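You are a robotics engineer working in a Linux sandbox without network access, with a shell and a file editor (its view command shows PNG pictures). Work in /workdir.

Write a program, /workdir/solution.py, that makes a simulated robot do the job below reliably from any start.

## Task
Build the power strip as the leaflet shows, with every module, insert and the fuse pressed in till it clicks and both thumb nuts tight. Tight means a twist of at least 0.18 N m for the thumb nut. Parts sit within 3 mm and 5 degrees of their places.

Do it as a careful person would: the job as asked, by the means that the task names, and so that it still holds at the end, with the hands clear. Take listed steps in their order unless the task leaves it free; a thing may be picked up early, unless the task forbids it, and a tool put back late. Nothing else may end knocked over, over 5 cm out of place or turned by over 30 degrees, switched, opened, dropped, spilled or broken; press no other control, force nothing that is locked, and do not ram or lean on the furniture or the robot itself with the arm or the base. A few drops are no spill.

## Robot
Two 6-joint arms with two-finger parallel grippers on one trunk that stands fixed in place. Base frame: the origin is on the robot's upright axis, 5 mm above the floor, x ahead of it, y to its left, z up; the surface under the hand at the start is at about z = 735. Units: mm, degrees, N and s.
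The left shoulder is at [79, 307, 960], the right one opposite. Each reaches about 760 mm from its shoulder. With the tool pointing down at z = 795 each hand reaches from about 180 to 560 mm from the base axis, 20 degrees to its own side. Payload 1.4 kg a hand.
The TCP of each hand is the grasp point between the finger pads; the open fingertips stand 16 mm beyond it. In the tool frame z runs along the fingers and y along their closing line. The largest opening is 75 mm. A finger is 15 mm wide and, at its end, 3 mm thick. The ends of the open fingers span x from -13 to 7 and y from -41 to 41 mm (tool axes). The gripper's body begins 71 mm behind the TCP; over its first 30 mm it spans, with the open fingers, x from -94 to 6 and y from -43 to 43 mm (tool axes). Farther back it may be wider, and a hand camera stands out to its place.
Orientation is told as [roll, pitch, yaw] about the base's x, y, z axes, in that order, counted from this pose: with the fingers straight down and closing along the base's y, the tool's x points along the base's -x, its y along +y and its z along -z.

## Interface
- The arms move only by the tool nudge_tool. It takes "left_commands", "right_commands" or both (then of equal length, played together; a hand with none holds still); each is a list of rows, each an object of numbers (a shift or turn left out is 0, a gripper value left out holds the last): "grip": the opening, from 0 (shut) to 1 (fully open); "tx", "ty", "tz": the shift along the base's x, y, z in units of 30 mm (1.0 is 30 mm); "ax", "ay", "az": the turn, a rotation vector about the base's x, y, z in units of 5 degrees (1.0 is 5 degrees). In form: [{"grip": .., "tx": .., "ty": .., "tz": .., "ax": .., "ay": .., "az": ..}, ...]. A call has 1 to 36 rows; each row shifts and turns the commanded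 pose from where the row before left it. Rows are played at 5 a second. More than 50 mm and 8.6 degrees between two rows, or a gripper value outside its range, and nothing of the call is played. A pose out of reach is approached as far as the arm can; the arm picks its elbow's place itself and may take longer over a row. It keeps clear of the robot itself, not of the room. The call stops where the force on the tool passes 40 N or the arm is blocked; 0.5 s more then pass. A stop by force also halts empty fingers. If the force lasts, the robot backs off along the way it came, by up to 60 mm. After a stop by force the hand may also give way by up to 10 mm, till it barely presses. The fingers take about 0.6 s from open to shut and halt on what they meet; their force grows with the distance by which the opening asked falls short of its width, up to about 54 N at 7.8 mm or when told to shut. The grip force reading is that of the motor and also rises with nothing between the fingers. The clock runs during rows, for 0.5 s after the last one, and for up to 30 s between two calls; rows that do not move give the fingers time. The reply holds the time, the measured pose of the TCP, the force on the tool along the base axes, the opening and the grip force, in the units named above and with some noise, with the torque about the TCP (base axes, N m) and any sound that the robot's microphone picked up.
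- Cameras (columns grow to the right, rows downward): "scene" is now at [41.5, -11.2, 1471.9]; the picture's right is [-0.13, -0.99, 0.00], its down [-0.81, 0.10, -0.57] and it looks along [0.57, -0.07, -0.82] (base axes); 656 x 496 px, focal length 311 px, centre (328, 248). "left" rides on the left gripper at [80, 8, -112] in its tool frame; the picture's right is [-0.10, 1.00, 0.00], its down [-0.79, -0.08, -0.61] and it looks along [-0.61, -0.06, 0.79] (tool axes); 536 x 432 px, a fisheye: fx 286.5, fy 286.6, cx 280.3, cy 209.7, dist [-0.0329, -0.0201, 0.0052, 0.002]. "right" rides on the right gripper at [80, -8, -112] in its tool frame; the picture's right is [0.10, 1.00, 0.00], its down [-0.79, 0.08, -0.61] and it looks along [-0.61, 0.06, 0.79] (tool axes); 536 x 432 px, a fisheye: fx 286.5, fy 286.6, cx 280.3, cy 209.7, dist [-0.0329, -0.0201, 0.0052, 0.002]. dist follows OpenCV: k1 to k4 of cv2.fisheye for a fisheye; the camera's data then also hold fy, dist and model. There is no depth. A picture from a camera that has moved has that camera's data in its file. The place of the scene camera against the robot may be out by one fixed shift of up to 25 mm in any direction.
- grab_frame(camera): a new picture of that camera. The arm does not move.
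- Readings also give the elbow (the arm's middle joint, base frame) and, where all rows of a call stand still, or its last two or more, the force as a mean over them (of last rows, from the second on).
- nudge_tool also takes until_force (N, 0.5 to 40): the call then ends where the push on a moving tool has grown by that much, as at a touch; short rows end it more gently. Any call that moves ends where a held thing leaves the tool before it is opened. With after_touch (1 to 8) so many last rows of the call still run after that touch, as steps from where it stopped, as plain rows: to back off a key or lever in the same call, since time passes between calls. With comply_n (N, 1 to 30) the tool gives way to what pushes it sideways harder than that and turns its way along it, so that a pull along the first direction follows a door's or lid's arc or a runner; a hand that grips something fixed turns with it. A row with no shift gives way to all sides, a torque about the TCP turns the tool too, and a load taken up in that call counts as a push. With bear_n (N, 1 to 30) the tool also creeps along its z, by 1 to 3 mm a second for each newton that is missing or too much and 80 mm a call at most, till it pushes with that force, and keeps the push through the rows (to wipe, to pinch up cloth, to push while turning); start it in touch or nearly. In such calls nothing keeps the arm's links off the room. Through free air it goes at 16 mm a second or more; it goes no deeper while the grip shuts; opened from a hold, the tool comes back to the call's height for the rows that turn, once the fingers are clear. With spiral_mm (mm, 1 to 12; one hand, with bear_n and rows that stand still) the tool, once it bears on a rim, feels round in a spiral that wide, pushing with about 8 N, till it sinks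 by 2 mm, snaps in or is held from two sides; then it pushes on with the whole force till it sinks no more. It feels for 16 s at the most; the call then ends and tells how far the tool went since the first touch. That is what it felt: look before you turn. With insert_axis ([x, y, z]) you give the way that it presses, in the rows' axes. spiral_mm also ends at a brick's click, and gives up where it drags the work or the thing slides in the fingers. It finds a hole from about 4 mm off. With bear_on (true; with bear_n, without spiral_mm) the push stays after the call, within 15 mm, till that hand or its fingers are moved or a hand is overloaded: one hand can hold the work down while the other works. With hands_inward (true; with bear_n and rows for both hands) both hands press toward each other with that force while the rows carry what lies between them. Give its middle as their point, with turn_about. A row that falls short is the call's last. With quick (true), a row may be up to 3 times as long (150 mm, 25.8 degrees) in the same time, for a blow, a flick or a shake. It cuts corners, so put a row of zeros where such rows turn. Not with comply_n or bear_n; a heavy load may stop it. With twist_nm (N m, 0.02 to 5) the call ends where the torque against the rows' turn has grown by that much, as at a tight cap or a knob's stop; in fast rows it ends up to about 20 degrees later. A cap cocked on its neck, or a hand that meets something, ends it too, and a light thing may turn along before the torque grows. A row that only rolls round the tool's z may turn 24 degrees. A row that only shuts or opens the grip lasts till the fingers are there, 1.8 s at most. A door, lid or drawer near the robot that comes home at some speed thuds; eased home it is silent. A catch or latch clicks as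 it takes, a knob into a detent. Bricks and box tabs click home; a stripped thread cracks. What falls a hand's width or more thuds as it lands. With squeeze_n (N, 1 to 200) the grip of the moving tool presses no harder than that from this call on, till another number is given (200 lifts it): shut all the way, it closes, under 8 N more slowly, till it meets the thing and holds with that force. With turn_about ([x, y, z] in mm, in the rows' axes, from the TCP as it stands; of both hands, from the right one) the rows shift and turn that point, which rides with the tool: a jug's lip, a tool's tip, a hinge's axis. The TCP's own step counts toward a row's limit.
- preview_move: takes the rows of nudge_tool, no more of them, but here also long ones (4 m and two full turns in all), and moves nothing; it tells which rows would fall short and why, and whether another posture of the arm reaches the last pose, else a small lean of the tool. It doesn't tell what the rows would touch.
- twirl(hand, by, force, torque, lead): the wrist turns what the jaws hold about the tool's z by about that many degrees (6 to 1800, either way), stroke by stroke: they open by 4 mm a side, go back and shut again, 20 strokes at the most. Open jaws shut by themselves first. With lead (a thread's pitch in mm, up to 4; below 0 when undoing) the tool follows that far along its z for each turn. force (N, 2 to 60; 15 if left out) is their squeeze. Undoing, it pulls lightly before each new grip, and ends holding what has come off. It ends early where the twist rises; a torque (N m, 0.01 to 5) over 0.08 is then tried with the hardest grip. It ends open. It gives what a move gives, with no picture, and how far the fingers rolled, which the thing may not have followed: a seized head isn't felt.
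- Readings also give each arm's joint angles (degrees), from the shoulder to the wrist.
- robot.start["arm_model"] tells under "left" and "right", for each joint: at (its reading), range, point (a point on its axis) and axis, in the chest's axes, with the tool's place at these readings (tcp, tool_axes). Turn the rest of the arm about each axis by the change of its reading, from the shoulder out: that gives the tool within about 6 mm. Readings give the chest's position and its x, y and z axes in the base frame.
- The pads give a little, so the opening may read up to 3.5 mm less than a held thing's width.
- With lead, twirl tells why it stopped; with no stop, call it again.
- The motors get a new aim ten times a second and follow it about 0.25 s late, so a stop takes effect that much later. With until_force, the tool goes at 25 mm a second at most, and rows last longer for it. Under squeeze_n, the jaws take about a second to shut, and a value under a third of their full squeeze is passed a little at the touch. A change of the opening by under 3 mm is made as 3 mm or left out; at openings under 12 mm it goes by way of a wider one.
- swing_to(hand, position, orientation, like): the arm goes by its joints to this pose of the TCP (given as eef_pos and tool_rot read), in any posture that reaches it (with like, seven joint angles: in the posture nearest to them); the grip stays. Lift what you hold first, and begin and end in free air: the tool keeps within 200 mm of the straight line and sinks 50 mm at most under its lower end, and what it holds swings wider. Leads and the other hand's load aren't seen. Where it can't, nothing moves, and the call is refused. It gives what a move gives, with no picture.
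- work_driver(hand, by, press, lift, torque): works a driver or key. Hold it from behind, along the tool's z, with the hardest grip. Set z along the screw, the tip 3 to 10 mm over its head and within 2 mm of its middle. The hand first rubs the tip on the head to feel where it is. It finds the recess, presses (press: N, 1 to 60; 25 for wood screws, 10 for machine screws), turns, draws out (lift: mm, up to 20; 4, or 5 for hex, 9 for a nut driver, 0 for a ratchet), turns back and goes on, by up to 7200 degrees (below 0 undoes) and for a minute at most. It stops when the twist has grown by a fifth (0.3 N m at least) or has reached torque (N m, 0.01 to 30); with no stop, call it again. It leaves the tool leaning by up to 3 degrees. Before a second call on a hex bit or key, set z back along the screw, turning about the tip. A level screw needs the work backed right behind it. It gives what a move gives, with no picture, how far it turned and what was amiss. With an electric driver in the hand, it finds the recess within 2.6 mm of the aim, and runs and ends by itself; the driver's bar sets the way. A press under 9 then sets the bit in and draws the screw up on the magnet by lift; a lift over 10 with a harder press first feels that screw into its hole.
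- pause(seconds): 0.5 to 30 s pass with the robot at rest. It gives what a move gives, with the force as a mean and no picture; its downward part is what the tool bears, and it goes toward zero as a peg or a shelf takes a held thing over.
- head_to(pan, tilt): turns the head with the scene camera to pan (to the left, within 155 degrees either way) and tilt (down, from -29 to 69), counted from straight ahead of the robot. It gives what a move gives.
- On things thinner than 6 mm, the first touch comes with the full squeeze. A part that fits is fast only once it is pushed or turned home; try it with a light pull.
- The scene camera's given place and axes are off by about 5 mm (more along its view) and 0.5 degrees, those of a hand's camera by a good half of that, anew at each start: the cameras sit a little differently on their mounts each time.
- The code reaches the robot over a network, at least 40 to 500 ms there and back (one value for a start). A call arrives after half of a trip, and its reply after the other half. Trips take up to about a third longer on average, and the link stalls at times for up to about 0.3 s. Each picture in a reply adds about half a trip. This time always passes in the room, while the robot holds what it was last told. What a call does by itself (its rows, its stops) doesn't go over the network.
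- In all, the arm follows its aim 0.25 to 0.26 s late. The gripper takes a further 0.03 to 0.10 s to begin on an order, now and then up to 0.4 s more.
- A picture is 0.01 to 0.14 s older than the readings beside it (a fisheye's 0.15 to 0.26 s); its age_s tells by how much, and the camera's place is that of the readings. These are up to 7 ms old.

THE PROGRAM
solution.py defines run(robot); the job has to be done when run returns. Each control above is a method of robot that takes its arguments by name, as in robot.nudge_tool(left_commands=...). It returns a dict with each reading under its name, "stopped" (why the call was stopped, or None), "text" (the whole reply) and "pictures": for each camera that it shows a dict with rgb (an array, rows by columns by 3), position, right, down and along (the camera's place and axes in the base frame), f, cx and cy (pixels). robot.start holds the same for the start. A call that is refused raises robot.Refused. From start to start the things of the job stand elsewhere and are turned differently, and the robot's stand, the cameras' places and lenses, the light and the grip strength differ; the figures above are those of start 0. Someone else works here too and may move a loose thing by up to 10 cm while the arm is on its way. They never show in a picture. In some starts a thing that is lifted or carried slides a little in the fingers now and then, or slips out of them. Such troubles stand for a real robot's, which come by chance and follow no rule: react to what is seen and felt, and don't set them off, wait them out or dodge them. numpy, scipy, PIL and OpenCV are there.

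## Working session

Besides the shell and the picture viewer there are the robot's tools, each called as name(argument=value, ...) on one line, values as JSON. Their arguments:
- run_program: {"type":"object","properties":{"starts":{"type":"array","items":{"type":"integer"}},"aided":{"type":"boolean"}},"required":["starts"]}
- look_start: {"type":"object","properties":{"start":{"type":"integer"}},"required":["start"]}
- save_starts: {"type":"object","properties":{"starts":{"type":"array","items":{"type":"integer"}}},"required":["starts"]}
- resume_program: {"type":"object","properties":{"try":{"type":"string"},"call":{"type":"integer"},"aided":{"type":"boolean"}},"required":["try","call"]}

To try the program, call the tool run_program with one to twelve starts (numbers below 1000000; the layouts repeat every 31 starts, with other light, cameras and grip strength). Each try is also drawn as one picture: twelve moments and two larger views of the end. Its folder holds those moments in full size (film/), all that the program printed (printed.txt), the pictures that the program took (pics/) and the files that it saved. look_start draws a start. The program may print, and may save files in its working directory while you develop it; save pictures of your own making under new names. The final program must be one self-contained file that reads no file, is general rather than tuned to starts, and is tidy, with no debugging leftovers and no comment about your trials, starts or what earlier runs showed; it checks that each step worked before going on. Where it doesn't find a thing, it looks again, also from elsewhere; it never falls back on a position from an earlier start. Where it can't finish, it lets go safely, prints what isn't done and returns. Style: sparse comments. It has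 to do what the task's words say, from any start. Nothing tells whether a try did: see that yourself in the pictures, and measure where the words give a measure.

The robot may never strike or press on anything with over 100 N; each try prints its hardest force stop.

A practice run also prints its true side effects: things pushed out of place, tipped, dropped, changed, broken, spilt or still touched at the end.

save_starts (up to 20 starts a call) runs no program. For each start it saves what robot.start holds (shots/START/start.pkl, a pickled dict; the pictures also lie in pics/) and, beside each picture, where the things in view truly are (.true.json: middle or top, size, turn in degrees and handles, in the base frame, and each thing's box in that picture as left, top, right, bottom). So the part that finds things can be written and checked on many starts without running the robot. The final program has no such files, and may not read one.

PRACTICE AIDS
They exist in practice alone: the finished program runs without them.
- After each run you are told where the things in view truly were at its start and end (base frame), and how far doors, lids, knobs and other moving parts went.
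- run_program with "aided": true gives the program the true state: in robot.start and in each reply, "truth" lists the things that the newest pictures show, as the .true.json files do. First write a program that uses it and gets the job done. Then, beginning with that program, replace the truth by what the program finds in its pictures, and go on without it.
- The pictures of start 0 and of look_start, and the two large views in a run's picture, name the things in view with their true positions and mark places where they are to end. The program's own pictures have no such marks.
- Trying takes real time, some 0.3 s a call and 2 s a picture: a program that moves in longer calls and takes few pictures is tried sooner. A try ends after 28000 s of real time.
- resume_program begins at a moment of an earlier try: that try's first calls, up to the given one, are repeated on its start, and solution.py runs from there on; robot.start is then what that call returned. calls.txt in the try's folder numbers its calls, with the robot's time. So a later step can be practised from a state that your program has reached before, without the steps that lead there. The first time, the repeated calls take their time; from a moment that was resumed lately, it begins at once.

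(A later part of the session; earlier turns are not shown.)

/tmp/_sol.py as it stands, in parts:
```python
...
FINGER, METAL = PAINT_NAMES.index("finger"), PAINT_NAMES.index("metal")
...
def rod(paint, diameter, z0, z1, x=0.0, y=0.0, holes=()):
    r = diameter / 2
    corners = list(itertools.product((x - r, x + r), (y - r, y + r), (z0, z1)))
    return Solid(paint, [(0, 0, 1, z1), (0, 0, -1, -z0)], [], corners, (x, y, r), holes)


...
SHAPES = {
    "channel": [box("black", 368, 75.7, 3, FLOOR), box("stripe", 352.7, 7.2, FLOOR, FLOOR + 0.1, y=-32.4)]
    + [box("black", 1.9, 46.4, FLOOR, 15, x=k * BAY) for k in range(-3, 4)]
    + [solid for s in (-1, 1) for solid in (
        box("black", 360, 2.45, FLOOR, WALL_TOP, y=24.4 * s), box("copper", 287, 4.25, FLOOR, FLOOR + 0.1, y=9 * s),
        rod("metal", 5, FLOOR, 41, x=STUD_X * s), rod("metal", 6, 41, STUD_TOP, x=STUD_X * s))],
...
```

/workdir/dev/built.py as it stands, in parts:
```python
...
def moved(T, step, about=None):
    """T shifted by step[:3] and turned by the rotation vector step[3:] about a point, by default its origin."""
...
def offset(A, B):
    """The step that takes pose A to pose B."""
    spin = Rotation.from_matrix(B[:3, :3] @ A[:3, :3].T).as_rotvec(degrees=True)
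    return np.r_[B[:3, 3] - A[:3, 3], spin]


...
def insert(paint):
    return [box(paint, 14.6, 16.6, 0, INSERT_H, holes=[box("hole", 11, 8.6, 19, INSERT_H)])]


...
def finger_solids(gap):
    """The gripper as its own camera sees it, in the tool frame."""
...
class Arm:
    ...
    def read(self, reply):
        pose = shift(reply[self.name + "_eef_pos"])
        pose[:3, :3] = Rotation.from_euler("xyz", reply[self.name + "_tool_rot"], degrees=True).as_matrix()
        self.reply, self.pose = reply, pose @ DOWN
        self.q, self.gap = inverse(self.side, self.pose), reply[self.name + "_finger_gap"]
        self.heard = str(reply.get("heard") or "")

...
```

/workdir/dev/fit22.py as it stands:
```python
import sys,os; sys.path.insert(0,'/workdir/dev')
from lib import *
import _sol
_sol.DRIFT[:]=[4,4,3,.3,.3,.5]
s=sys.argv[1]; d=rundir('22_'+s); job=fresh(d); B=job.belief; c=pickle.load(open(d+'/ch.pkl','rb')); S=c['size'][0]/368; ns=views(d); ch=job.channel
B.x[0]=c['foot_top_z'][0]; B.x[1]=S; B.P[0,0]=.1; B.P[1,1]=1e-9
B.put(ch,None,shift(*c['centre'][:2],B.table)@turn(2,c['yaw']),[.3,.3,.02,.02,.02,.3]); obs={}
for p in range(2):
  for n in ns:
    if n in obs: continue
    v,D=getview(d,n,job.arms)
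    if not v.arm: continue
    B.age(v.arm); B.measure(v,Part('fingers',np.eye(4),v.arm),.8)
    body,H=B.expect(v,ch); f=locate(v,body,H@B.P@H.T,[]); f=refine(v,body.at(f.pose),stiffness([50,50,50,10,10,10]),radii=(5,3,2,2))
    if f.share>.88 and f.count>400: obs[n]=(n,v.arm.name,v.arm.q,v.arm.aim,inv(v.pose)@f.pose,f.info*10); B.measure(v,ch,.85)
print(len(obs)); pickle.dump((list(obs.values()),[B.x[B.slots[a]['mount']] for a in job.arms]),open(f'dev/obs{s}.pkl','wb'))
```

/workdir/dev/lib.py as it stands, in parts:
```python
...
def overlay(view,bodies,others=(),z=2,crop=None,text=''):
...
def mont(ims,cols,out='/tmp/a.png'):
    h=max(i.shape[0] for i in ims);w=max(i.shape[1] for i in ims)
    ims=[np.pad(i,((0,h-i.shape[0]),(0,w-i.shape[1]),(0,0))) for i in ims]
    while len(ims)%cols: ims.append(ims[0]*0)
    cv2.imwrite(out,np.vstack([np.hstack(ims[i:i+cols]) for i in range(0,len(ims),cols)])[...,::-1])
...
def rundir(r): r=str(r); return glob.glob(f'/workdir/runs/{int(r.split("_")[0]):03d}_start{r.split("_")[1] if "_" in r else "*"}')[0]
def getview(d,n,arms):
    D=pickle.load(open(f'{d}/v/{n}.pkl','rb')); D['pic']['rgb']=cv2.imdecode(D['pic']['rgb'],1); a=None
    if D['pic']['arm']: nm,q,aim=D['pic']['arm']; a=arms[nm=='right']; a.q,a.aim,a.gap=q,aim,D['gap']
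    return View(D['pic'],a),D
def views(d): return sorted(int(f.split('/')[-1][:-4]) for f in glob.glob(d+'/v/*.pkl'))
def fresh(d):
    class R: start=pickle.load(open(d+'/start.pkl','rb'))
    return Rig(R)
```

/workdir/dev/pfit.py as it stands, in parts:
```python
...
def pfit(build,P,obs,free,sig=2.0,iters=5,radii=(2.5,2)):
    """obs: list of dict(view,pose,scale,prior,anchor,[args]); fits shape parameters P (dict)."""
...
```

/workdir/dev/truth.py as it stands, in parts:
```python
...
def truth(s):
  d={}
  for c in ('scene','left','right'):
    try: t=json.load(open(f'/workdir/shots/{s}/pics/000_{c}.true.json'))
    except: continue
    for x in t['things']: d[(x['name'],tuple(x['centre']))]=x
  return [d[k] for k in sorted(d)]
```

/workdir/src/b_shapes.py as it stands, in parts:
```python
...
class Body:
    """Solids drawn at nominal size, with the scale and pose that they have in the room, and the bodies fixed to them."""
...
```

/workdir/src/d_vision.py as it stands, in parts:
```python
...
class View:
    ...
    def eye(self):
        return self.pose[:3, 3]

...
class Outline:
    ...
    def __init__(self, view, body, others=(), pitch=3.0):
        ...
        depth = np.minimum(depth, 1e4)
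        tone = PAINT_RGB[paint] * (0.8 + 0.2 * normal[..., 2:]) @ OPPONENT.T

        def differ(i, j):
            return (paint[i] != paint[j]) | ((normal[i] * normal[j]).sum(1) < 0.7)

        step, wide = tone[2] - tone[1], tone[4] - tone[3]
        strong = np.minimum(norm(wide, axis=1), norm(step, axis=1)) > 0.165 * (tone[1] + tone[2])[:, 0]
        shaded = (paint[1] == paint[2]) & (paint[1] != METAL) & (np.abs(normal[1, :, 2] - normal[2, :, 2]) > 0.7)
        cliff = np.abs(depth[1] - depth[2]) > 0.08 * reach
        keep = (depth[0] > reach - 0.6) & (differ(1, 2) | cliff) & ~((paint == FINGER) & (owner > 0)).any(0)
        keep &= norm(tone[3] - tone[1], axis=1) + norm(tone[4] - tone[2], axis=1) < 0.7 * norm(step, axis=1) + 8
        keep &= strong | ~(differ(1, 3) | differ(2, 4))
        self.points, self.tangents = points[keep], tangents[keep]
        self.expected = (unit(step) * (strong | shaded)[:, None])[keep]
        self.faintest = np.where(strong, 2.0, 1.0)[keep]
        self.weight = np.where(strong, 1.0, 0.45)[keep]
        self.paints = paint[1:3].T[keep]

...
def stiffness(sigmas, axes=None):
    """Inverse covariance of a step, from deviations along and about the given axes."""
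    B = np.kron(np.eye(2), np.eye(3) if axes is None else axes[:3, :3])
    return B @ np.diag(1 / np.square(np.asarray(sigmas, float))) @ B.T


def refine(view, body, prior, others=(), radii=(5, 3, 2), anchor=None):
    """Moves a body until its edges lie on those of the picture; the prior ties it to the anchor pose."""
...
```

```bash
cd /workdir && cat src/k_job.py dev/harness.py dev/e5.py dev/sv.py dev/lg.py dev/lib.py dev/build.sh dev/truth.py
```

```text
# ---------------------------------------------------------------- handling

ROUGH, FINE = np.array([1.2, 1.2, 1.3, 2, 2, 2]), np.array([0.5, 0.5, 1.5, 1, 1, 0.8])


class Handling(Rig):
    """Takes parts up, puts them down and regrasps them."""

    def free_spots(self, relief):
        """Some well spread places on the table with room around them."""
        places = np.array(list(itertools.product(range(220, 640, 10), range(-450, 450, 10))), float)
        merit = 3 * np.minimum(relief.room[relief.cell(places)], 60) - 0.1 * norm(places - [380, 0], axis=1)
        spots, apart = [], np.full(len(places), 150.0)
        for _ in range(12):
            spots.append(places[(merit + apart).argmax()])
            apart = np.minimum(apart, norm(places - spots[-1], axis=1))
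        return spots

    def plan(self, part, goal, force):
        relief = self.relief(part)
        return Planner(self.belief, self.arms, relief).first_move(part, goal, force, self.free_spots(relief))

    def take(self, part, move):
        arm, belief = move.arm, self.belief
        self.travel(arm, raised(belief.pose(part) @ move.grasp, HOVER), gap=move.width + SPARE, rest=2)
        if part not in self.look(arm, part):
            raise Trouble(f"the {part.kind} isn't where it was")
        tool = belief.pose(part) @ move.grasp
        self.glide(arm, raised(tool, 8))
        self.glide(arm, tool, 3)
        self.settle(arm, tool, ROUGH, shift(0, 0, 12), 3)
        arm.play(gap=0, rest=4)
        if abs(arm.gap + 0.65 - move.width) > 2:
            raise Trouble(f"the fingers missed the {part.kind}")
        tool, ideal = self.tool(arm), inv(move.grasp)
        error = offset(np.eye(4), inv(tool) @ belief.pose(part) @ move.grasp) * [1, 0, 1, 0, 1, 0]
        belief.put(part, arm, tool @ moved(np.eye(4), error) @ ideal, [0.7, 0.3, 0.7, 0.6, 1.2, 0.6])
        self.glide(arm, raised(tool, HOVER + 15), 12, rest=2)
        self.look(arm, part)

    def carry(self, part, pose, stride=6, tolerances=None, **options):
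        arm, tool = part.carrier, pose @ inv(part.local)
        self.glide(arm, tool, stride, **options)
        if tolerances is not None:
            self.settle(arm, tool, tolerances, part.local)

    def let_go(self, part, carrier, spare=SPARE):
        arm = part.carrier
        arm.relax()
        self.belief.put(part, carrier, self.belief.pose(part), [1, 1, 1.5, 1.5, 1.5, 2])
        arm.play(gap=arm.gap + spare, rest=3)
        self.glide(arm, raised(self.tool(arm), HOVER), rest=2)

    def put_down(self, part, pose):
        arm = part.carrier
        self.travel(arm, raised(pose, HOVER) @ inv(part.local), rest=2)
        self.look(arm, part)
        self.carry(part, raised(pose, 4), 8, ROUGH * [3, 3, 2, 1, 1, 1])
        self.carry(part, raised(pose, -2), 2)
        self.let_go(part, None)
        self.belief.put(part, None, shift(*self.belief.pose(part)[:2, 3] - pose[:2, 3], 0) @ pose, [2, 2, 0.02, 0.02, 0.02, 3])
        if part not in self.look(arm, part):
            raise Trouble(f"the {part.kind} didn't stay where it was put")

    def fetch(self, kind, goal, force):
        """Gets a part of this kind into a hand, held so that it can go to its goal."""
        for _ in range(5):
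            moves = [(self.plan(part, goal, force), part) for part in self.belief.parts if part.kind == kind and not part.carrier]
            if not any(move for move, _ in moves):
                raise Trouble(f"there is no way to grasp the {kind}")
            move, part = min((pair for pair in moves if pair[0]), key=lambda pair: pair[0].cost)
            self.take(part, move)
            if move.final:
                return part, inv(goal) @ move.target
            self.put_down(part, move.target)
        raise Trouble(f"the {kind} can't be turned the right way")


class Fitting(Handling):
    def height(self, part, goal):
        return self.belief.pose(part)[2, 3] - goal[2, 3]

    def lower(self, part, goal, depth):
        """Goes straight down till the held part is stopped or is less than so high above its goal."""
        while (height := self.height(part, goal)) > depth:
            part.carrier.sink(8)
            self.note("sink", part, goal)
            if self.height(part, goal) > height - 4.5:
                break
        return self.height(part, goal) <= depth

    def press(self, part, goal, force):
        tool = raised(goal, self.height(part, goal)) @ inv(part.local)
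        self.bear(part.carrier, tool, part.local[:3, 3], -force * UP)
        self.note(f"F{force}", part, goal)

    def enter(self, part, goal, mouth, inside, force=0, pecks=25):
        """Pecks round a rim, so high above its goal, till the held part sinks to the height that counts as inside."""
        arm, rim, bias, dice = part.carrier, mouth, 0, np.random.default_rng(0)
        for n in range(pecks):
            aside = shift(*dice.normal(0, min(0.06 * n, 0.8), 2), 0)
            bias = self.settle(arm, aside @ raised(goal, rim + 3) @ inv(part.local), FINE, part.local, 4, bias)
            if not self.lower(part, goal, inside) and force:
                self.press(part, goal, force)
            if self.height(part, goal) < inside:
                return
            rim = min(self.height(part, goal), mouth + 1.5)
        raise Trouble(f"the {part.kind} doesn't find its way in")

    def note(self, *a):
        pass


# ======================= dev harness
import pickle, time, traceback, os, sys
np.set_printoptions(precision=2,suppress=True,linewidth=200)
KIND={'module channel':'channel','strip cover':'cover','charger module':'charger','thumb nut':'nut','fuse carrier':'fuse'}
LOGF=None; VIEWS=[]; TRUTH=[]
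def fmt(x):
    if isinstance(x,(np.ndarray,list,tuple)): return '['+' '.join(fmt(v) for v in x)+']'
    if isinstance(x,(float,np.floating)): return '%.1f'%x
    if isinstance(x,Part): return x.kind
    if isinstance(x,Arm): return x.name
    return str(x)
def log(*a):
    global LOGF
    LOGF=LOGF or open('log.txt','w'); print(*map(fmt,a),file=LOGF,flush=True)
class Proxy:
    def __init__(s,r,n=0): s.r=r; s.n=n; s.start=r.start; s.Refused=r.Refused
    def __getattr__(s,k):
        def f(**kw):
            s.n+=1; out=getattr(s.r,k)(**kw)
            if out.get('truth'): TRUTH[:]=out['truth']
            x={k:v for k,v in out.items() if v and not k.startswith(('left_','right_','chest','head','left joints','right joints')) and k not in('t','text','truth','pictures')}
            if x: log('   !call',s.n,k,x)
            return out
        return f
def flush_view():
    if VIEWS:
        n,pic,view,ms,gap=VIEWS.pop(); os.makedirs('v',exist_ok=True)
        pickle.dump(dict(pic={**pic,'rgb':cv2.imencode('.png',np.asarray(pic['rgb']))[1]},ms=ms,gap=gap),open(f'v/{n}.pkl','wb'))
_measure=Belief.measure
def measure(self,view,part,*a,**k):
    self.orient(view); P0=inv(view.pose)@self.pose(part); f=_measure(self,view,part,*a,**k)
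    if f.expected and VIEWS and VIEWS[0][2] is view:
        self.orient(view); VIEWS[0][3].append((part.kind,self.pose(part),self.scale,view.pose,view.arm and self.tool(view.arm)[0],[(p.kind,self.pose(p)) for p in self.parts if p is not part]))
        log('     see',VIEWS[0][0],part.kind,'%.2f'%f.share,int(f.count),fmt(offset(P0,inv(view.pose)@self.pose(part))[:3]),'' if f.good else 'BAD')
    return f
Belief.measure=measure
_vinit=View.__init__
def vinit(self,picture,arm=None):
    _vinit(self,picture,arm)
    if ROBOT: flush_view(); VIEWS.append((ROBOT.n,{**picture,"arm":arm and (arm.name,arm.q,arm.aim)},self,[],arm and arm.gap))
View.__init__=vinit; ROBOT=None
def traced(cls,name,before=None,after=None):
    if not hasattr(cls,name): return
    f=getattr(cls,name)
    def g(self,*a,**k):
        n=ROBOT.n if ROBOT else 0
        if before and ROBOT: log(ROBOT.n,name,*before(self,*a,**k))
        out=f(self,*a,**k)
        if after and ROBOT: log('  ',ROBOT.n,name,f'({ROBOT.n-n})',*after(self,out,*a,**k))
        return out
    setattr(cls,name,g)
_play=Arm.play; MOVES=[]
def play(self,*a,**k):
    q0=self.q; _play(self,*a,**k); MOVES.append((ROBOT.n,self.side,sys._getframe(2).f_code.co_name if sys._getframe(1).f_code.co_name=='follow' else sys._getframe(1).f_code.co_name,q0,self.q,self.aim,self.reply[self.name+'_force'],self.reply[self.name+'_ft_torque'],self.gap))
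Arm.play=play
def lean(T): return angle(-T[:3,2],UP)*np.sign(-T[2,0] or 1)
traced(Rig,'settle',after=lambda s,o,arm,tool,tol,frame=np.eye(4),*a,**k:[offset(tool@frame,s.tool(arm)@frame)])
traced(Handling,'take',before=lambda s,p,m:[p,m.arm,'at',s.belief.pose(p)[:3,3],'w',m.width,'lean',lean(s.belief.pose(p)@m.grasp),'->',lean(m.target@m.grasp),m.target[:3,3],'final' if m.final else 'stage',m.cost],
   after=lambda s,o,p,m:['gap',m.arm.gap,'inhand',offset(np.eye(4),p.local@m.grasp)])
def truth_near(p):
    if TRUTH: t=min(TRUTH,key=lambda t:norm(np.array(t['centre'])-p)); return {k:v for k,v in t.items() if k!='size'}
def checkpoint(job,name):
    job.robot=None; pickle.dump(MOVES,open('moves.pkl','wb'))
    for a in job.arms: a.robot=None; a.reply={k:v for k,v in a.reply.items() if k not in('pictures','truth')}
    pickle.dump((job,ROBOT.n),open(f'c{ROBOT.n}.pkl','wb')); log('== CHECKPOINT',ROBOT.n,name,'%.0fs'%(time.time()-T0),'cpu %.0f'%time.process_time()); job.robot=ROBOT
    for a in job.arms: a.robot=ROBOT
def begin(robot,cls,state=None):
    global ROBOT,T0
    ROBOT=Proxy(robot); T0=time.time()
    if not state: pickle.dump({**robot.start,'pictures':{k:{**p,'rgb':None} for k,p in robot.start['pictures'].items()}},open('start.pkl','wb')); return cls(ROBOT)
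    job,ROBOT.n=pickle.load(open(f'/workdir/runs/{state}.pkl','rb')); job.robot=ROBOT; job.__class__=cls
    for a in job.arms: a.robot=ROBOT
    return job
def aided_census(job):
    B=job.belief
    for a in job.arms: job.park(a)
    job.robot.head_to(pan=0,tilt=55); v=job.picture(); Tr=list(TRUTH)
    c=[t for t in Tr if t['name']=='module channel'][0]; B.put(job.channel,None,shift(*c['centre'][:2],B.table)@turn(2,c['yaw']),[3,3,.02,.02,.02,1]); B.measure(v,job.channel,.4)
    S=Search(B,v); f=S.leaflet(B.pose(job.channel)); B.put(Part('leaflet'),None,raised(f.pose,B.table-f.pose[2,3]),[5,5,.05,.05,.05,1])
    for a in job.arms: job.calibrate(a)
    B.orient(v)
    for t in Tr:
        k=KIND.get(t['name'],t['name']); c=np.array(t['centre']); rgb=sample(v.rgb,v.project(c[None]))[0]
        if k=='mains module': k='red module' if rgb[0]>1.6*rgb[1] else 'white module'
        if k=='data insert': k='blue insert' if rgb[2]>rgb[0] else 'yellow insert'
        if k=='fuse block': job.clutter.append(c+np.array([(x,y,25) for x in(-30,30) for y in(-30,30)]))
        if k not in SHAPES or k=='channel': continue
        P=shift(c[0],c[1],B.table)@turn(2,t['yaw']); p=Part(k)
        if t['tilt']>45:
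            arm=job.arms[int(c[1]<0)]; job.travel(arm,job.viewpoint(arm,c[None],240),rest=2,gap=75); h=job.picture(arm); B.anchor(h,job.channel)
            f=Search(B,h).identify(k,np.r_[c[:2],0],rests(k,B.scale)[1:3]); P=f.pose; log('identify',k,f.share*100,f.colour*100,P[:3,2])
        B.put(p,None,P,[3,3,.02,.02,.02,2])
def state(job,tag,part,goal): log('  ',ROBOT.n,tag,offset(np.eye(4),inv(goal)@job.belief.pose(part))[:3 if tag[0] in 'sF' else 6],part.carrier.heard if isinstance(part.carrier,Arm) else '')
Fitting.note=state
def put_in(job,kind,host,x,z,mouth,inside,forces,plan_h=0,spare=8,F=0):
    B=job.belief; seat=lambda:B.pose(host)@shift(np.array([x,0,z])*B.scale); mouth*=B.scale; inside*=B.scale
    part,twin=job.fetch(kind,raised(seat(),plan_h),max(forces)); arm=part.carrier; goal=lambda:seat()@twin; refs=[p for p in(host,part) if p is not job.channel]
    job.travel(arm,raised(goal(),mouth+30)@inv(part.local),rest=2); job.look(arm,*refs)
    job.carry(part,raised(goal(),mouth+8),6,rest=2); job.look(arm,*refs)
    job.enter(part,goal(),mouth,inside,F)
    for F in forces:
        if arm.heard: break
        job.press(part,goal(),F)
    arm.relax(); state(job,'relaxed',part,goal())
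    job.let_go(part,None,spare); job.look(arm,*refs); state(job,'released',part,goal()); t=truth_near(B.pose(part)[:3,3]+15*UP); log(t['centre'],t['yaw'],t['tilt'],t['foot_top_z'])
    B.put(part,job.channel,seat(),[.35,.35,.3,.2,.2,.4]); checkpoint(job,kind); return part
FS=(12,16,20,24,28)
def run(robot):
    job=begin(robot,Fitting,'024_start2/c157'); B=job.belief
    try:
        M=sorted([p for p in B.parts if p.carrier is job.channel],key=lambda p:p.local[0,3])
        for i,p in enumerate(M): B.put(p,job.channel,B.pose(job.channel)@shift(np.array([(i-2.5)*BAY,0,FLOOR])*B.scale),[.35,.35,.3,.2,.2,.4])
        for i,k in list(enumerate(('fuse module','white module','red module','white module','charger','data module')))[len(M):]:
            M.append(put_in(job,k,job.channel,(i-2.5)*BAY,FLOOR,36 if i else 13.4,6,FS,F=10))
        for s in(-1,1): put_in(job,'end block',job.channel,s*STUD_X,FLOOR,STUD_TOP-FLOOR,3,(6,))
        put_in(job,'fuse',M[0],0,16,20,10,(4,8)+FS)
        for s,k in((-1,'blue insert'),(1,'yellow insert')): put_in(job,k,M[5],s*POCKET_X,16,20,15,(4,8)+FS,spare=4)
    except Exception: log(traceback.format_exc())
    flush_view()
# sv.py RUN[_startS] call[r|f] ... : overlays of logged views (r raw crop, f full frame, F full raw)
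import sys; sys.path.insert(0,'/workdir/dev')
from lib import *
r=sys.argv[1]; d=glob.glob(f'/workdir/runs/{int(r.split("_")[0]):03d}_start{r.split("_")[1] if "_" in r else "*"}')[0]; ims=[]
for i in sys.argv[2:]:
    D=pickle.load(open(f'{d}/v/{int(i.rstrip("rfFzZ"))}.pkl','rb')); D['pic']['rgb']=cv2.imdecode(D['pic']['rgb'],1); v=View(D['pic']); bs=[];oth=[]
    if D['ms']:
        k,P,S,v.pose,tool,others=D['ms'][-1]; v.screens=[Body(finger_solids(D['gap']),tool)] if D['gap'] is not None else []
        allb=[(k,P)]+others; seen=[m for m in D['ms']]
        for k,P in allb:
            if k=='fingers': continue
            (bs if any(m[0]==k and norm(m[1][:3,3]-P[:3,3])<8 for m in seen) else oth).append(Body(SHAPES[k],P,1 if k in UNSCALED else S))
    c=i[-1]; z,crop=(1.2,None) if c in 'fF' else (3.5,(215,110,355,250)) if c in 'zZ' else (1.7,(130,50,430,330))
    ims.append(overlay(v,[] if c in 'rFZ' else bs,oth,z=z,crop=crop,text=i))
mont(ims,min(2 if ims[0].shape[1]>600 else 3,len(ims)))
# lg.py RUN[_S] [from [to]] : compact log
import sys,glob,re
r=sys.argv[1]; d=glob.glob(f'/workdir/runs/{int(r.split("_")[0]):03d}_start{r.split("_")[1] if "_" in r else "*"}')[0]
lo,hi=(list(map(int,sys.argv[2:4]))+[0,10**9][len(sys.argv[2:4]):]); n=0; out=''
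for l in open(d+'/log.txt'):
    l=l.strip(); m=re.match(r'(?:see |== CHECKPOINT |!call )?(\d+) ',l); n=int(m[1]) if m else n
    if not lo<=n<=hi or re.match(r'[~^]+$',l): continue
    if l.startswith('see'):
        if 'fingers' in l: continue
        l=re.sub(r'see (\d+) (\w\w\w)[a-z ]*',r'@\1 \2 ',l); l=re.sub(r' \[(-?0\.[0-3] ?){3}\]','',l)
    l=l.replace('-0.0','0').replace(' 0.0',' 0').replace('[0.0','[0'); l=re.sub(r'(?<![\d])0\.','.',l)
    out+=('\n' if ' take ' in l and 'at [' in l or l.startswith(('==','File','Trace','TROUBLE')) else ' | ')+l[:260]
print(out)
import glob,pickle,sys,time
def load(upto='z'):
    src=''.join(open(f).read() for f in sorted(glob.glob('/workdir/src/*.py')) if f.split('/')[-1][0]<=upto)
    import os; t='/tmp/_sol%d'%os.getpid(); open(t,'w').write(src); os.replace(t,'/tmp/_sol.py'); sys.path.insert(0,'/tmp')
load()
from _sol import *
np.set_printoptions(precision=2,suppress=True,linewidth=160)
def overlay(view,bodies,others=(),z=2,crop=None,text=''):
    im=cv2.resize((255*(view.rgb/255.)**0.7).astype('uint8'),None,fx=z,fy=z,interpolation=cv2.INTER_CUBIC)
    U=[]
    for b in bodies:
        o=Outline(view,b,[x for x in bodies if x is not b]+list(others))
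        if len(o.points)==0: continue
        uv,ac,gap,cl=o.match(view,b.pose,2); U.append(uv)
        for p,g,c in zip(uv,gap,cl):
            cv2.circle(im,tuple(np.round(((p+.5)*z-.5)*16).astype(int)),14,(0,255,0) if c>.3 and abs(g)<.9 else (255,0,0),-1,cv2.LINE_AA,4)
    if isinstance(crop,int):
        c=(U[0].min(0)+U[0].max(0))/2 if U else view.centre; h,w=view.rgb.shape[:2]
        x0=int(np.clip(c[0]-crop/2,0,w-crop));y0=int(np.clip(c[1]-crop/2,0,h-crop)); crop=(x0,y0,x0+crop,y0+crop)
    if crop: im=im[int(crop[1]*z):int(crop[1]*z)+int((crop[3]-crop[1])*z),int(crop[0]*z):int(crop[0]*z)+int((crop[2]-crop[0])*z)]
    if view.dist is not None: im=im[::-1,::-1]
    im=im.copy(); cv2.putText(im,text,(3,14),0,.45,(255,255,0),1)
    return im
def mont(ims,cols,out='/tmp/a.png'):
    h=max(i.shape[0] for i in ims);w=max(i.shape[1] for i in ims)
    ims=[np.pad(i,((0,h-i.shape[0]),(0,w-i.shape[1]),(0,0))) for i in ims]
    while len(ims)%cols: ims.append(ims[0]*0)
    cv2.imwrite(out,np.vstack([np.hstack(ims[i:i+cols]) for i in range(0,len(ims),cols)])[...,::-1])
def toolpose(l,h):
    T=shift(l[h+'_eef_pos']); T[:3,:3]=Rotation.from_euler('xyz',l[h+'_tool_rot'],degrees=True).as_matrix()@np.diag([-1.,1,-1]); return T
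def oldlog(n):
    L=pickle.load(open(glob.glob(f'/workdir/runs/{n:03d}_*/log.pkl')[0],'rb')); return L[0] if isinstance(L,tuple) else L
def rundir(r): r=str(r); return glob.glob(f'/workdir/runs/{int(r.split("_")[0]):03d}_start{r.split("_")[1] if "_" in r else "*"}')[0]
def getview(d,n,arms):
    D=pickle.load(open(f'{d}/v/{n}.pkl','rb')); D['pic']['rgb']=cv2.imdecode(D['pic']['rgb'],1); a=None
    if D['pic']['arm']: nm,q,aim=D['pic']['arm']; a=arms[nm=='right']; a.q,a.aim,a.gap=q,aim,D['gap']
    return View(D['pic'],a),D
def views(d): return sorted(int(f.split('/')[-1][:-4]) for f in glob.glob(d+'/v/*.pkl'))
def fresh(d):
    class R: start=pickle.load(open(d+'/start.pkl','rb'))
    return Rig(R)
#!/bin/bash
# build.sh            : src/*.py -> solution.py
# build.sh dev files  : src/*.py + files -> dev/built.py, solution.py imports it (so that states can be pickled)
cd /workdir
if [ $# -eq 0 ]; then cat src/*.py > solution.py; python3 -c "import solution" && wc -l solution.py; rm -rf __pycache__
else cat src/*.py $@ > dev/built.py; printf 'import sys\nsys.path.insert(0, "/workdir/dev")\nfrom built import run\n' > solution.py; (cd dev; python3 -c "import built"); fi
import json
def truth(s):
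  d={}
  for c in ('scene','left','right'):
    try: t=json.load(open(f'/workdir/shots/{s}/pics/000_{c}.true.json'))
    except: continue
    for x in t['things']: d[(x['name'],tuple(x['centre']))]=x
  return [d[k] for k in sorted(d)]
```

```bash
cd /workdir && export OMP_NUM_THREADS=1 && python3 dev/sv.py 25 298z 298Z 303z 305z 305Z 311z 311Z 314z 314Z && python3 dev/lg.py 25 296
```

```text
 | @296 cha .89 565 | @296 end .92 55 [.1 -.8 -.9] | 296 released [.5 -.3 -1.1 0 .4 0] | [430.0 -239.0 756.0] 88.0 0 [740.0 772.0]
== CHECKPOINT 296 end block 294s cpu 29
296 take fuse right at [242.6 -264.0 738.0] w 19.4 lean -3.0 -> -3.0 [254.4 46.5 738.0] stage 14.5 | @298 cha .69 205 BAD | @298 cha .71 211 BAD | @298 cha .72 214 BAD | @298 fus .62 38 [-1.5 -.1 0] | 300 settle (0) [-.6 .1 -.3 -.1 .3 -.1] | @303 cha .75 263 | @303 fus .55 29 BAD | 303 take (7) gap 18.0 inhand [-.6 0 -.8 0 -.1 0] | @305 cha .68 556 BAD | @305 cha .76 622 [1.0 -1.9 .4] | @305 fus .53 22 BAD | 306 settle (0) [.1 -1.9 -1.0 -.5 .1 .1] | @311 cha .72 561 BAD | @311 cha .77 605 [-.1 1.0 .1] | @311 fus .67 42 [-1.6 0 .4]
311 take fuse left at [254.7 43.4 738.0] w 19.4 lean -27.0 -> 54.0 [439.8 63.9 756.4] final 8.6 | @314 cha .75 822 [1.1 -1.8 -.5] | @314 fus .33 19 BAD
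Traceback (most recent call last):
File "/workdir/dev/built.py", line 1530, in run | put_in(job,'fuse',M[0],0,16,20,10,(4,8)+FS)
File "/workdir/dev/built.py", line 1511, in put_in | part,twin=job.fetch(kind,raised(seat(),plan_h),max(forces)); arm=part.carrier; goal=lambda:seat()@twin; refs=[p for p in(host,part) if p is not job.channel]
File "/workdir/dev/built.py", line 1373, in fetch | self.take(part, move)
File "/workdir/dev/built.py", line 1462, in g | out=f(self,*a,**k)
File "/workdir/dev/built.py", line 1328, in take | raise Trouble(f"the {part.kind} isn't where it was") | built.Trouble: the fuse isn't where it was | 
```

View /tmp/a.png

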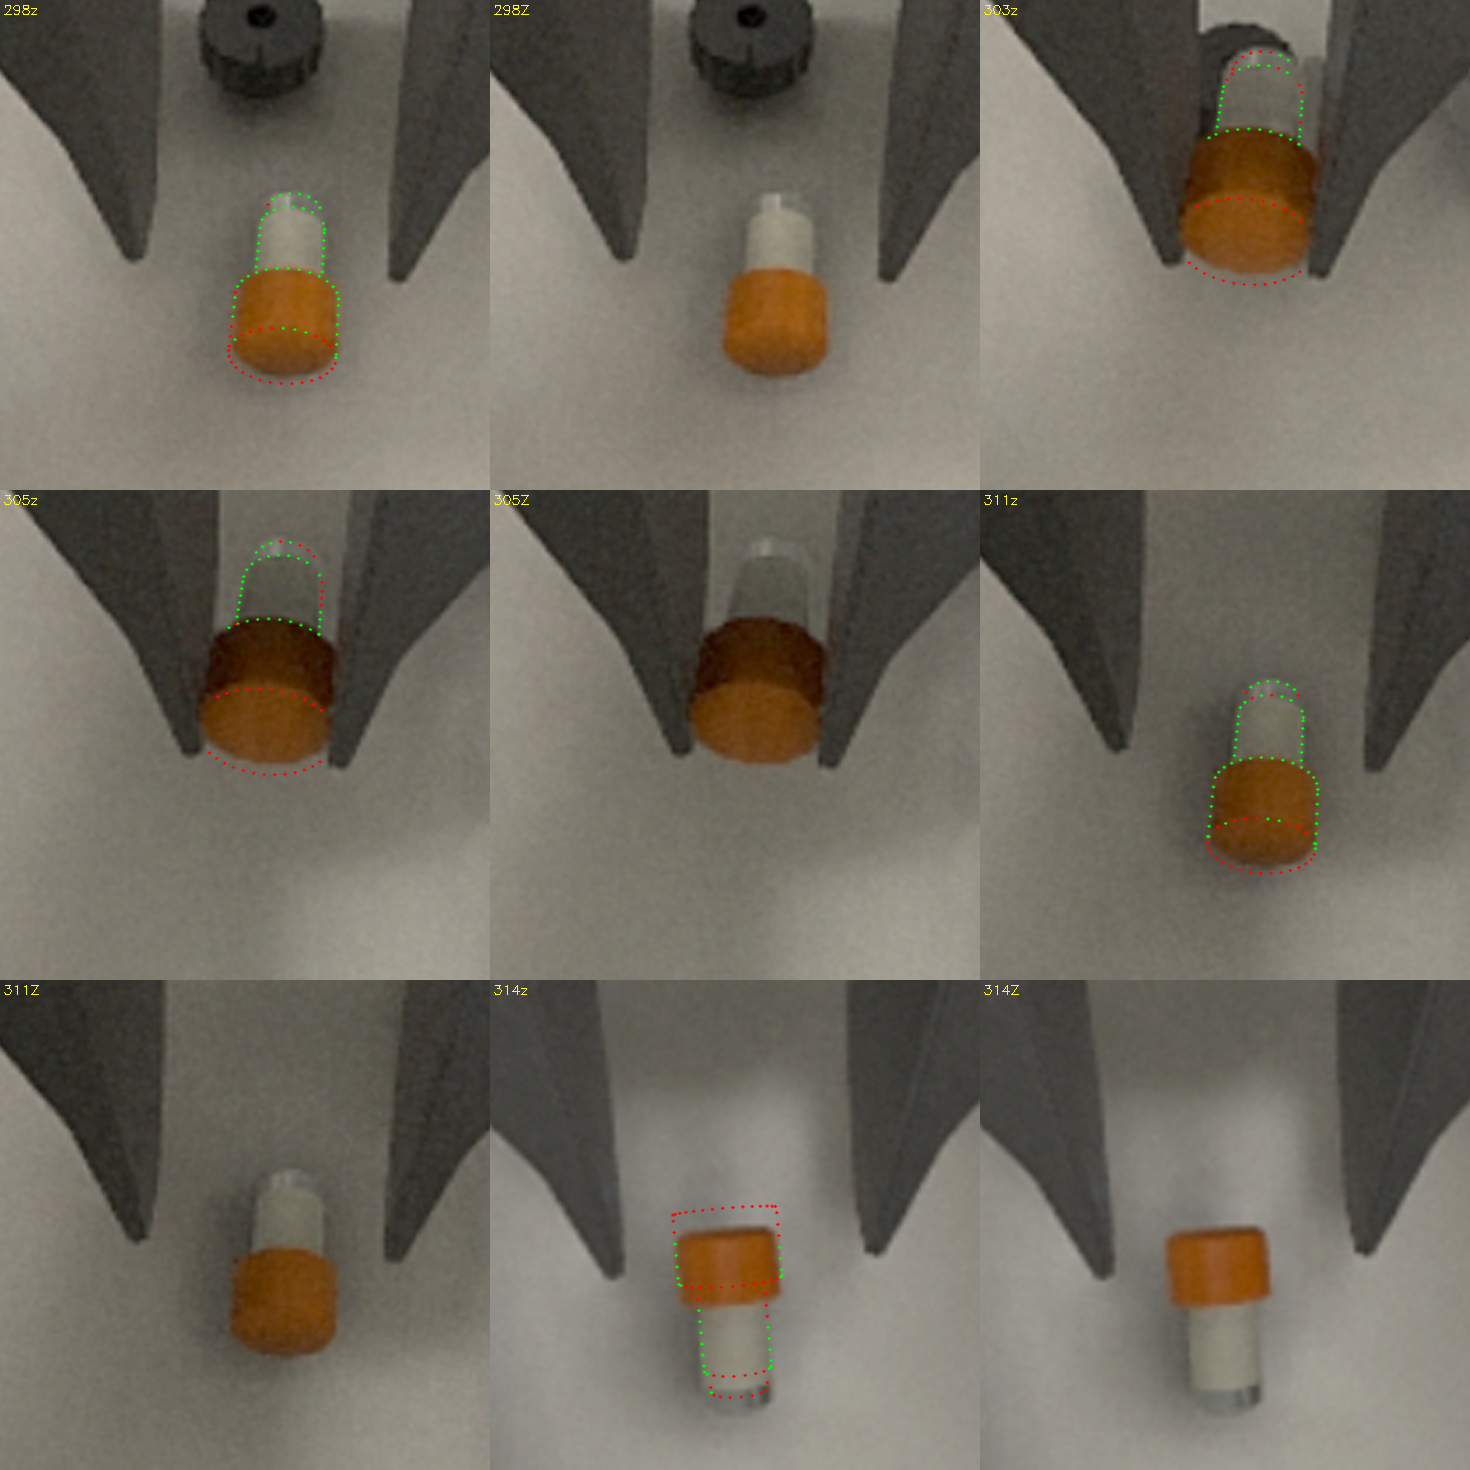

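```bash
cd /workdir && export OMP_NUM_THREADS=1 && cat dev/pfit.py && python3 - <<'E'
import sys; sys.path.insert(0,'dev')
from truth import *
import numpy as np
from collections import defaultdict
D=defaultdict(list)
for s in range(21):
    T=truth(s); c=[t for t in T if t['name']=='module channel']
    if not c: continue
    k=c[0]['size'][0]/368
    for t in T: D[t['name']].append(np.array(t['size'])/k)
    if s in(0,2,5): print(s,round(k,3),[t for t in T if t['name']=='fuse carrier'])
for n,v in D.items(): print(n,np.mean(v,0).round(2),np.std(v,0).round(2),len(v))
E
```

```text
from lib import *
import _sol
def pfit(build,P,obs,free,sig=2.0,iters=5,radii=(2.5,2)):
    """obs: list of dict(view,pose,scale,prior,anchor,[args]); fits shape parameters P (dict)."""
    P=dict(P); P0=dict(P)
    for it in range(iters):
        H=np.eye(len(free))/sig**2; g=np.array([(P0[k]-P[k])/sig**2 for k in free]); sh=[]
        for o in obs:
            v=o['view']; mk=lambda Q,T:Body(build(Q,*o.get('args',())),T,o['scale'])
            f=refine(v,mk(P,o['pose']),o['prior'],radii=radii,anchor=o['anchor']); o['pose']=T=f.pose; o['fit']=f; sh.append(f.share)
            b=mk(P,T); ol=Outline(v,b)
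            if len(ol.points)<10 or f.share<o.get('min',0.3): continue
            uv,ac,gap,cl=ol.match(v,T,radii[0])
            lo,hi=b.bounds(); sp=3*(norm(apply(T,np.clip(apply(inv(T),v.eye),lo,hi))-v.eye)+15)/v.focal[0]
            allp,_=b.edges(v.eye,sp)
            from scipy.spatial import cKDTree
            idx=cKDTree(allp).query(ol.points)[1]
            W=apply(T,ol.points); pull=np.stack([((v.project(W+.1*e)-uv)*ac).sum(1)*10 for e in np.eye(3)],1)
            J=np.c_[pull,np.radians(np.cross(W-T[:3,3],pull))]
            K=np.zeros((len(W),len(free)))
            for j,k in enumerate(free):
                q,_=mk({**P,k:P[k]+1e-5},T).edges(v.eye,sp)
                if len(q)==len(allp): K[:,j]=(((q[idx]-allp[idx])@T[:3,:3].T)*pull).sum(1)/1e-5
            w=ol.weight*cl/(1+(gap/(1.5 if it<iters-2 else .7))**2)**2
            A=J.T@(J*w[:,None])+o['prior'];B=J.T@(K*w[:,None]); Ai=np.linalg.inv(A)
            H+=K.T@(K*w[:,None])-B.T@Ai@B; g+=K.T@(w*gap)-B.T@Ai@(J.T@(w*gap)+o['prior']@offset(T,o['anchor']))
        d=np.linalg.solve(H,g)
        for k,x in zip(free,d): P[k]+=x
    print('share',np.round(sh,2))
    print(' '.join(f'{k}={P[k]:.2f}({s:.2f})' for k,s in zip(free,np.sqrt(np.diag(np.linalg.inv(H))))))
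    return P
def fingers(P,gap):
    S=[]
    for s in(-1,1):
        f=lambda pts:[(x,s*(gap/2+y),z) for x,y,z in pts]
        S.append(wedge('finger',f([(7,P['i0'],P['zt']),(7,P['o0'],P['zt']),(P['xb'],P['ib'],P['zt']),(P['xb'],P['o0'],P['zt']),(7,P['i1'],-10),(7,P['o1'],-10),(-26,P['i1'],-10),(-26,P['o1'],-10)]),[(0,1),(0,2),(1,5),(2,6)]))
        S.append(wedge('finger',f([(7,1,-10),(7,7,-10),(-26,1,-10),(-26,8,-10),(7,27,-52),(7,27,-71),(7,3,-71),(-60,1,-50),(-94,1,-63),(-94,27,-63),(-94,1,-71),(-94,27,-71)])))
    S.append(box('finger',102,90,-200,-64,x=-43))
    return S
FP=dict(i0=0,o0=2.5,i1=.5,o1=7.,zt=15,xb=-7,ib=0)
def views(ns=(4,5,6)):
    out=[]
    for n in ns:
        for i,(tag,c,r,l) in enumerate(oldlog(n)):
            if c!='scene' and tag not in('press','pull') and not(tag=='gap' and i%6):
                v=View(r['pictures'][c],screens=[Body(fingers(FP,l[c+'_finger_gap']),toolpose(l,c))]); v.name=f'{n}.{i}';v.hand=c;v.l=l; out.append(v)
    return out
def collect(build,P,poses,VS,dmax=260,S=1.079,span=30):
    obs=[]
    for T in poses:
        for v in VS:
            b=Body(build(P),T,S)
            if norm(T[:3,3]-v.eye)>dmax or len(Outline(v,b).points)<35: continue
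            T1,sc=sweep(v,b,span,heights=(-12,-6,0,6,12,18),turns=(-3,0,3),grain=4)
            pr=stiffness([10,10,8,3,3,3]); f=refine(v,b.at(T1),pr,radii=(6,4,3,2))
            obs.append(dict(view=v,pose=f.pose,scale=S,prior=pr,anchor=T1,T=T,fit=f))
    return obs
0 1.019 [{'name': 'fuse carrier', 'centre': [461.0, -512.0, 743.0], 'size': [18.0, 18.0, 33.0], 'yaw': -94.0, 'tilt': 81, 'foot_top_z': [730.0, 756.0], 'box': [111, 150, 127, 171]}]
2 1.079 [{'name': 'fuse carrier', 'centre': [239.0, -279.0, 742.0], 'size': [19.0, 19.0, 35.0], 'yaw': 123.0, 'tilt': 81, 'foot_top_z': [728.0, 756.0], 'box': [227, -15, 263, 10]}]
5 0.938 [{'name': 'fuse carrier', 'centre': [262.0, -211.0, 752.0], 'size': [17.0, 17.0, 30.0], 'yaw': -141.0, 'tilt': 81, 'foot_top_z': [740.0, 764.0], 'box': [198, 35, 229, 53]}]
charger module [47.25 45.02 36.07] [0.29 0.28 0.34] 20
data insert [14.86 16.93 29.06] [0.25 0.26 0.31] 40
data module [47.25 45.02 36.07] [0.29 0.28 0.34] 20
end block [30.07 45.02 30.07] [0.33 0.28 0.33] 40
fuse block [43.99 43.99 20.13] [0.27 0.27 0.32] 17
fuse carrier [17.95 17.95 32.14] [0.29 0.29 0.34] 20
fuse module [47.25 45.02 36.07] [0.29 0.28 0.34] 20
mains module [47.25 45.02 36.07] [0.29 0.28 0.34] 60
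module channel [368.    75.94  54.98] [0.   0.32 0.27] 20
strip cover [359.91  51.84  20.56] [0.47 0.26 0.25] 20
thumb nut [25.52 24.25 14.91] [0.28 0.32 0.23] 40
visiting cards [96.17 58.44 20.46] [5.26 2.98 1.81] 3
```

```bash
cd /workdir && export OMP_NUM_THREADS=1 && python3 dev/lg.py 25 195 270 | cut -c1-1500; python3 - <<'E'
import sys; sys.path.insert(0,'dev')
from lib import *
d=rundir(25); print(views(d)); print(views(rundir(24)))
E
```

```text
 | 195 settle (4) [.3 -1.2 2.6 0 -.1 -.1] | 196 sink [-.6 -.9 11.4] | 197 F10 [-.7 -2.0 5.1] | !call 198 nudge_tool {'heard': 'snap'} | 198 F12 [.1 -2.5 .7] snap | 199 relaxed [-1.6 -.4 .3 -.4 .3 -.1] | @203 cha .90 1044 [-.2 .1 .6] | @203 cha .98 168 [-.2 -.5 .2] | 203 released [-1.6 -.2 -.4 -.5 .1 -.1] | [433.0 -143.0 760.0] 88.0 1 [740.0 780.0]
== CHECKPOINT 203 charger 103s cpu 11
203 take data module left at [389.0 335.0 732.1] w 48.6 lean 42.0 -> 42.0 [430.7 -194.6 739.4] final 8.0 | @205 cha .89 181 [.8 .9 .1] | @205 dat .86 159 [.1 .4 1.2] | 207 settle (0) [-1.2 .7 -1.1 0 .3 .2] | @210 cha .98 354 | @210 dat .82 117 [-.1 .4 -.3] | 210 take (7) gap 48.3 inhand [-1.6 -.3 -1.0 -.2 -.3 .1] | @212 cha .87 854 [-.3 .1 2.2] | @212 dat .86 120 | @214 cha .90 707 [-.2 .1 -.5] | @214 dat .80 114 | 218 settle (4) [-2.6 1.4 -3.6 .6 .3 0] | 219 sink [.6 -1.1 34.2] | 220 F10 [-.5 -4.4 22.7] | 224 settle (4) [-1.1 -.7 -.5 0 .3 .2] | 225 sink [1.7 .2 19.2] | 226 sink [2.1 0 14.2] | 227 sink [2.4 1.9 12.9] | 228 F10 [-1.1 4.9 5.8] | 229 F12 [2.1 .8 1.9] | !call 230 nudge_tool {'heard': 'snap'} | 230 F16 [-.7 4.3 1.2] snap | 231 relaxed [1.4 2.3 .3 .7 -.1 .2] | @235 cha .86 747 [.6 0 -.2] | @235 dat .88 150 [-1.8 .1 .4] | 235 released [1.4 .8 .8 1.9 .2 .3] | [431.0 -195.0 760.0] -92.0 1 [740.0 780.0]
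== CHECKPOINT 235 data module 188s cpu 20
235 take end block right at [520.0 -215.0 732.0] w 48.6 lean 30.0 -> 30.0 [441.2 110.3 739.3] final 7.3 | @238 cha .76 579 [-.5 -.7 -.8] | @238 end .83 126 [.2 .7 1.7] | 242 settle (2) [-.3 0 0 0 .2 .3] | @245 cha .75 496 | @245 end .68 84 [-.1 1.0 .3] | 245 take (10) gap 47.9 inhand [-2.1 0 -.6 0 .7 0] | @247 cha .94 416 [-.5 -.1 .3] | @247 end .90 112 | @249 cha .97 563 | @249 end .89 109 | 253 settle (4) [.6 -1.4 -1.5 -.2 0 0] | 254 sink [.2 .7 47.8] | 255 sink [.6 .4 40.2] | 256 sink [.9 .3 31.4] | 257 sink [.9 .3 23.4] | 258 sink [.8 .1 16.0] | 259 sink [1.6 1.1 7.3] | 260 sink [.7 .5 1.5] | 261 F6 [2.6 1.1 1.1] | 262 relaxed [1.7 1.9 1.2 0 .1 .2] | @266 cha .85 473 [-.1 .4 -.1] | @266 end .95 52 [.4 -1.6 .5] | 266 released [.1 .2 -.1 0 .1 -.1] | [441.0 110.0 756.0] 87.0 0 [740.0 772.0]
== CHECKPOINT 266 end block 243s cpu 24
266 take end block right at [237.0 -70.0 732.0] w 48.6 lean 0 -> 0 [429.9 -239.7 739.4] final 5.5 | @268 cha .58 321 BAD | @268 cha .76 418 [.7 -2.2 -.3] | @268 end .92 126 [1.1 -.5 .3]
[160, 167, 169, 171, 203, 205, 210, 212, 214, 235, 238, 245, 247, 249, 266, 268, 275, 277, 279, 296, 298, 303, 305, 311, 314]
[4, 6, 8, 10, 12, 14, 16, 18, 21, 23, 25, 27, 30, 32, 34, 37, 39, 42, 44, 50, 52, 54, 68, 71, 76, 78, 80, 99, 102, 107, 109, 111, 128, 130, 137, 139, 141, 157, 160, 165, 167, 169]
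```

```bash
cd /workdir && export OMP_NUM_THREADS=1 && python3 dev/sv.py 25 210 210r 245 245r 238f 238F && python3 - <<'E'
import sys; sys.path.insert(0,'dev')
from lib import *
d=rundir(25); R=fresh(rundir(24))
ims=[]
for n in (212,247):
    v,D=getview(d,n,R.arms)
    k,P,S,v.pose,tool,others=D['ms'][-1]; v.screens=[Body(finger_solids(D['gap']),tool)]
    ims.append(overlay(v,[Body(SHAPES[k],P,S)],z=4,crop=(195,130,385,320)))
mont(ims,2,'/tmp/b.png')
E
```

```text
(no output)
```

View /tmp/b.png

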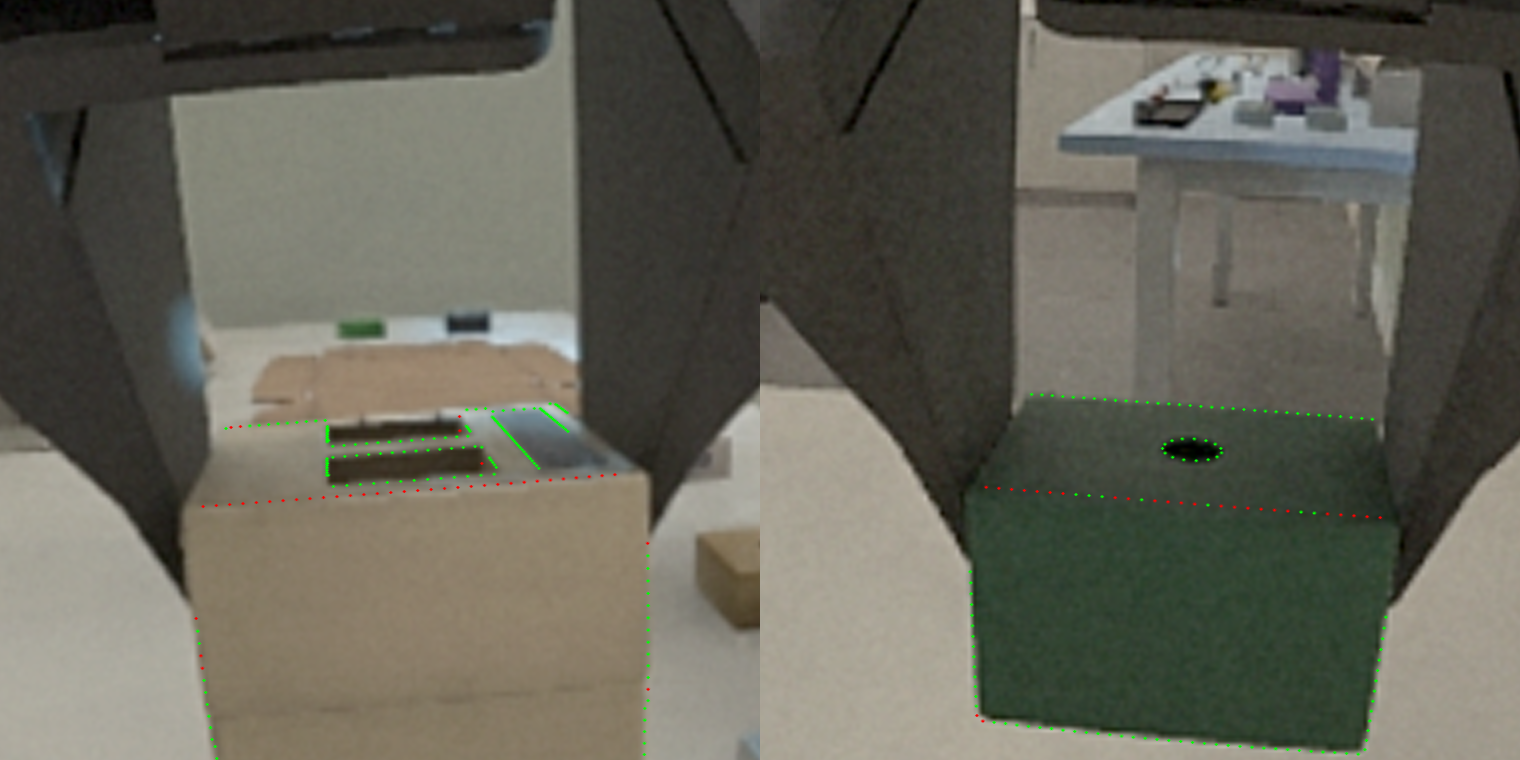

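```bash
cd /workdir && export OMP_NUM_THREADS=1 && rm -f dev/cal*.pkl dev/proto.py dev/kin.py dev/ex0.py dev/e[1-4].py dev/e[67].py dev/ekf[12].py dev/cal1.py dev/fit22.py dev/batch.py && python3 - <<'E'
import re
s=open('dev/pfit.py').read(); s=s[:s.index('def fingers')]
s+='''def logged(run,ns,kind,arms,sig=(2,2,2,.7,.7,.7)):
    obs=[]
    for n in ns:
        v,D=getview(rundir(run),n,arms)
        for k,P,S,v.pose,tool,others in D['ms'][::-1]:
            if k==kind:
                v.screens=[Body(finger_solids(D['gap']),tool)]; pr=stiffness([5,5,.7,*sig[3:]],v.pose)
                f=max((refine(v,Body(SHAPES[k],moved(P,np.r_[d,0,0,0]),S),pr,radii=(7,5,3,2),anchor=P) for d in np.r_[np.eye(3)*2,-np.eye(3)*2]),key=lambda f:f.merit)
                obs.append(dict(view=v,pose=f.pose,scale=S,prior=pr,anchor=P,min=.2)); break
    return obs
'''
open('dev/pfit.py','w').write(s)
s=open('src/d_vision.py').read()
s=s.replace("""shaded = (paint[1] == paint[2]) & (paint[1] != METAL) & (np.abs(normal[1, :, 2] - normal[2, :, 2]) > 0.7)
""","""shaded = (paint[1] == paint[2]) & (paint[1] != METAL) & (np.abs(normal[1, :, 2] - normal[2, :, 2]) > 0.7)
        shaded &= reach > 210    # nearer things lie in the hand's shadow
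""")
open('src/d_vision.py','w').write(s)
E
cat > /tmp/f.py <<'E'
import sys; sys.path.insert(0,'/workdir/dev')
from pfit import *
R=fresh(rundir(24)); obs=logged(25,(298,303,305,311,314),'fuse',R.arms)
b=lambda P:[rod("orange",P['d'],20,P['h']),rod("cream",P['e'],P['m'],20),rod("metal",P['f'],P['z'],P['m'])]
P=dict(d=17.5,h=31,e=11.8,m=3.5,f=11,z=0)
P=pfit(b,P,obs,list(P),radii=(3.5,2))
for o in obs: print(offset(o['anchor'],o['pose']))
mont([overlay(o['view'],[Body(b(P),o['pose'],o['scale'])],z=5,crop=90) for o in obs],3)
E
python3 /tmp/f.py
```

```text
share [0.92 0.92 0.98 0.92 0.92]
d=17.40(0.16) h=31.11(0.16) e=12.15(0.28) m=4.88(0.29) f=10.97(0.76) z=0.57(0.49)
[0.27 0.18 0.12 0.02 0.01 0.08]
[ 0.13  0.45  0.31  0.04 -0.01  0.04]
[ 0.28  0.4   0.27  0.   -0.02 -0.1 ]
[0.08 0.17 0.13 0.   0.01 0.05]
[ 0.88  3.21 -0.58 -0.1   0.03  0.03]
```

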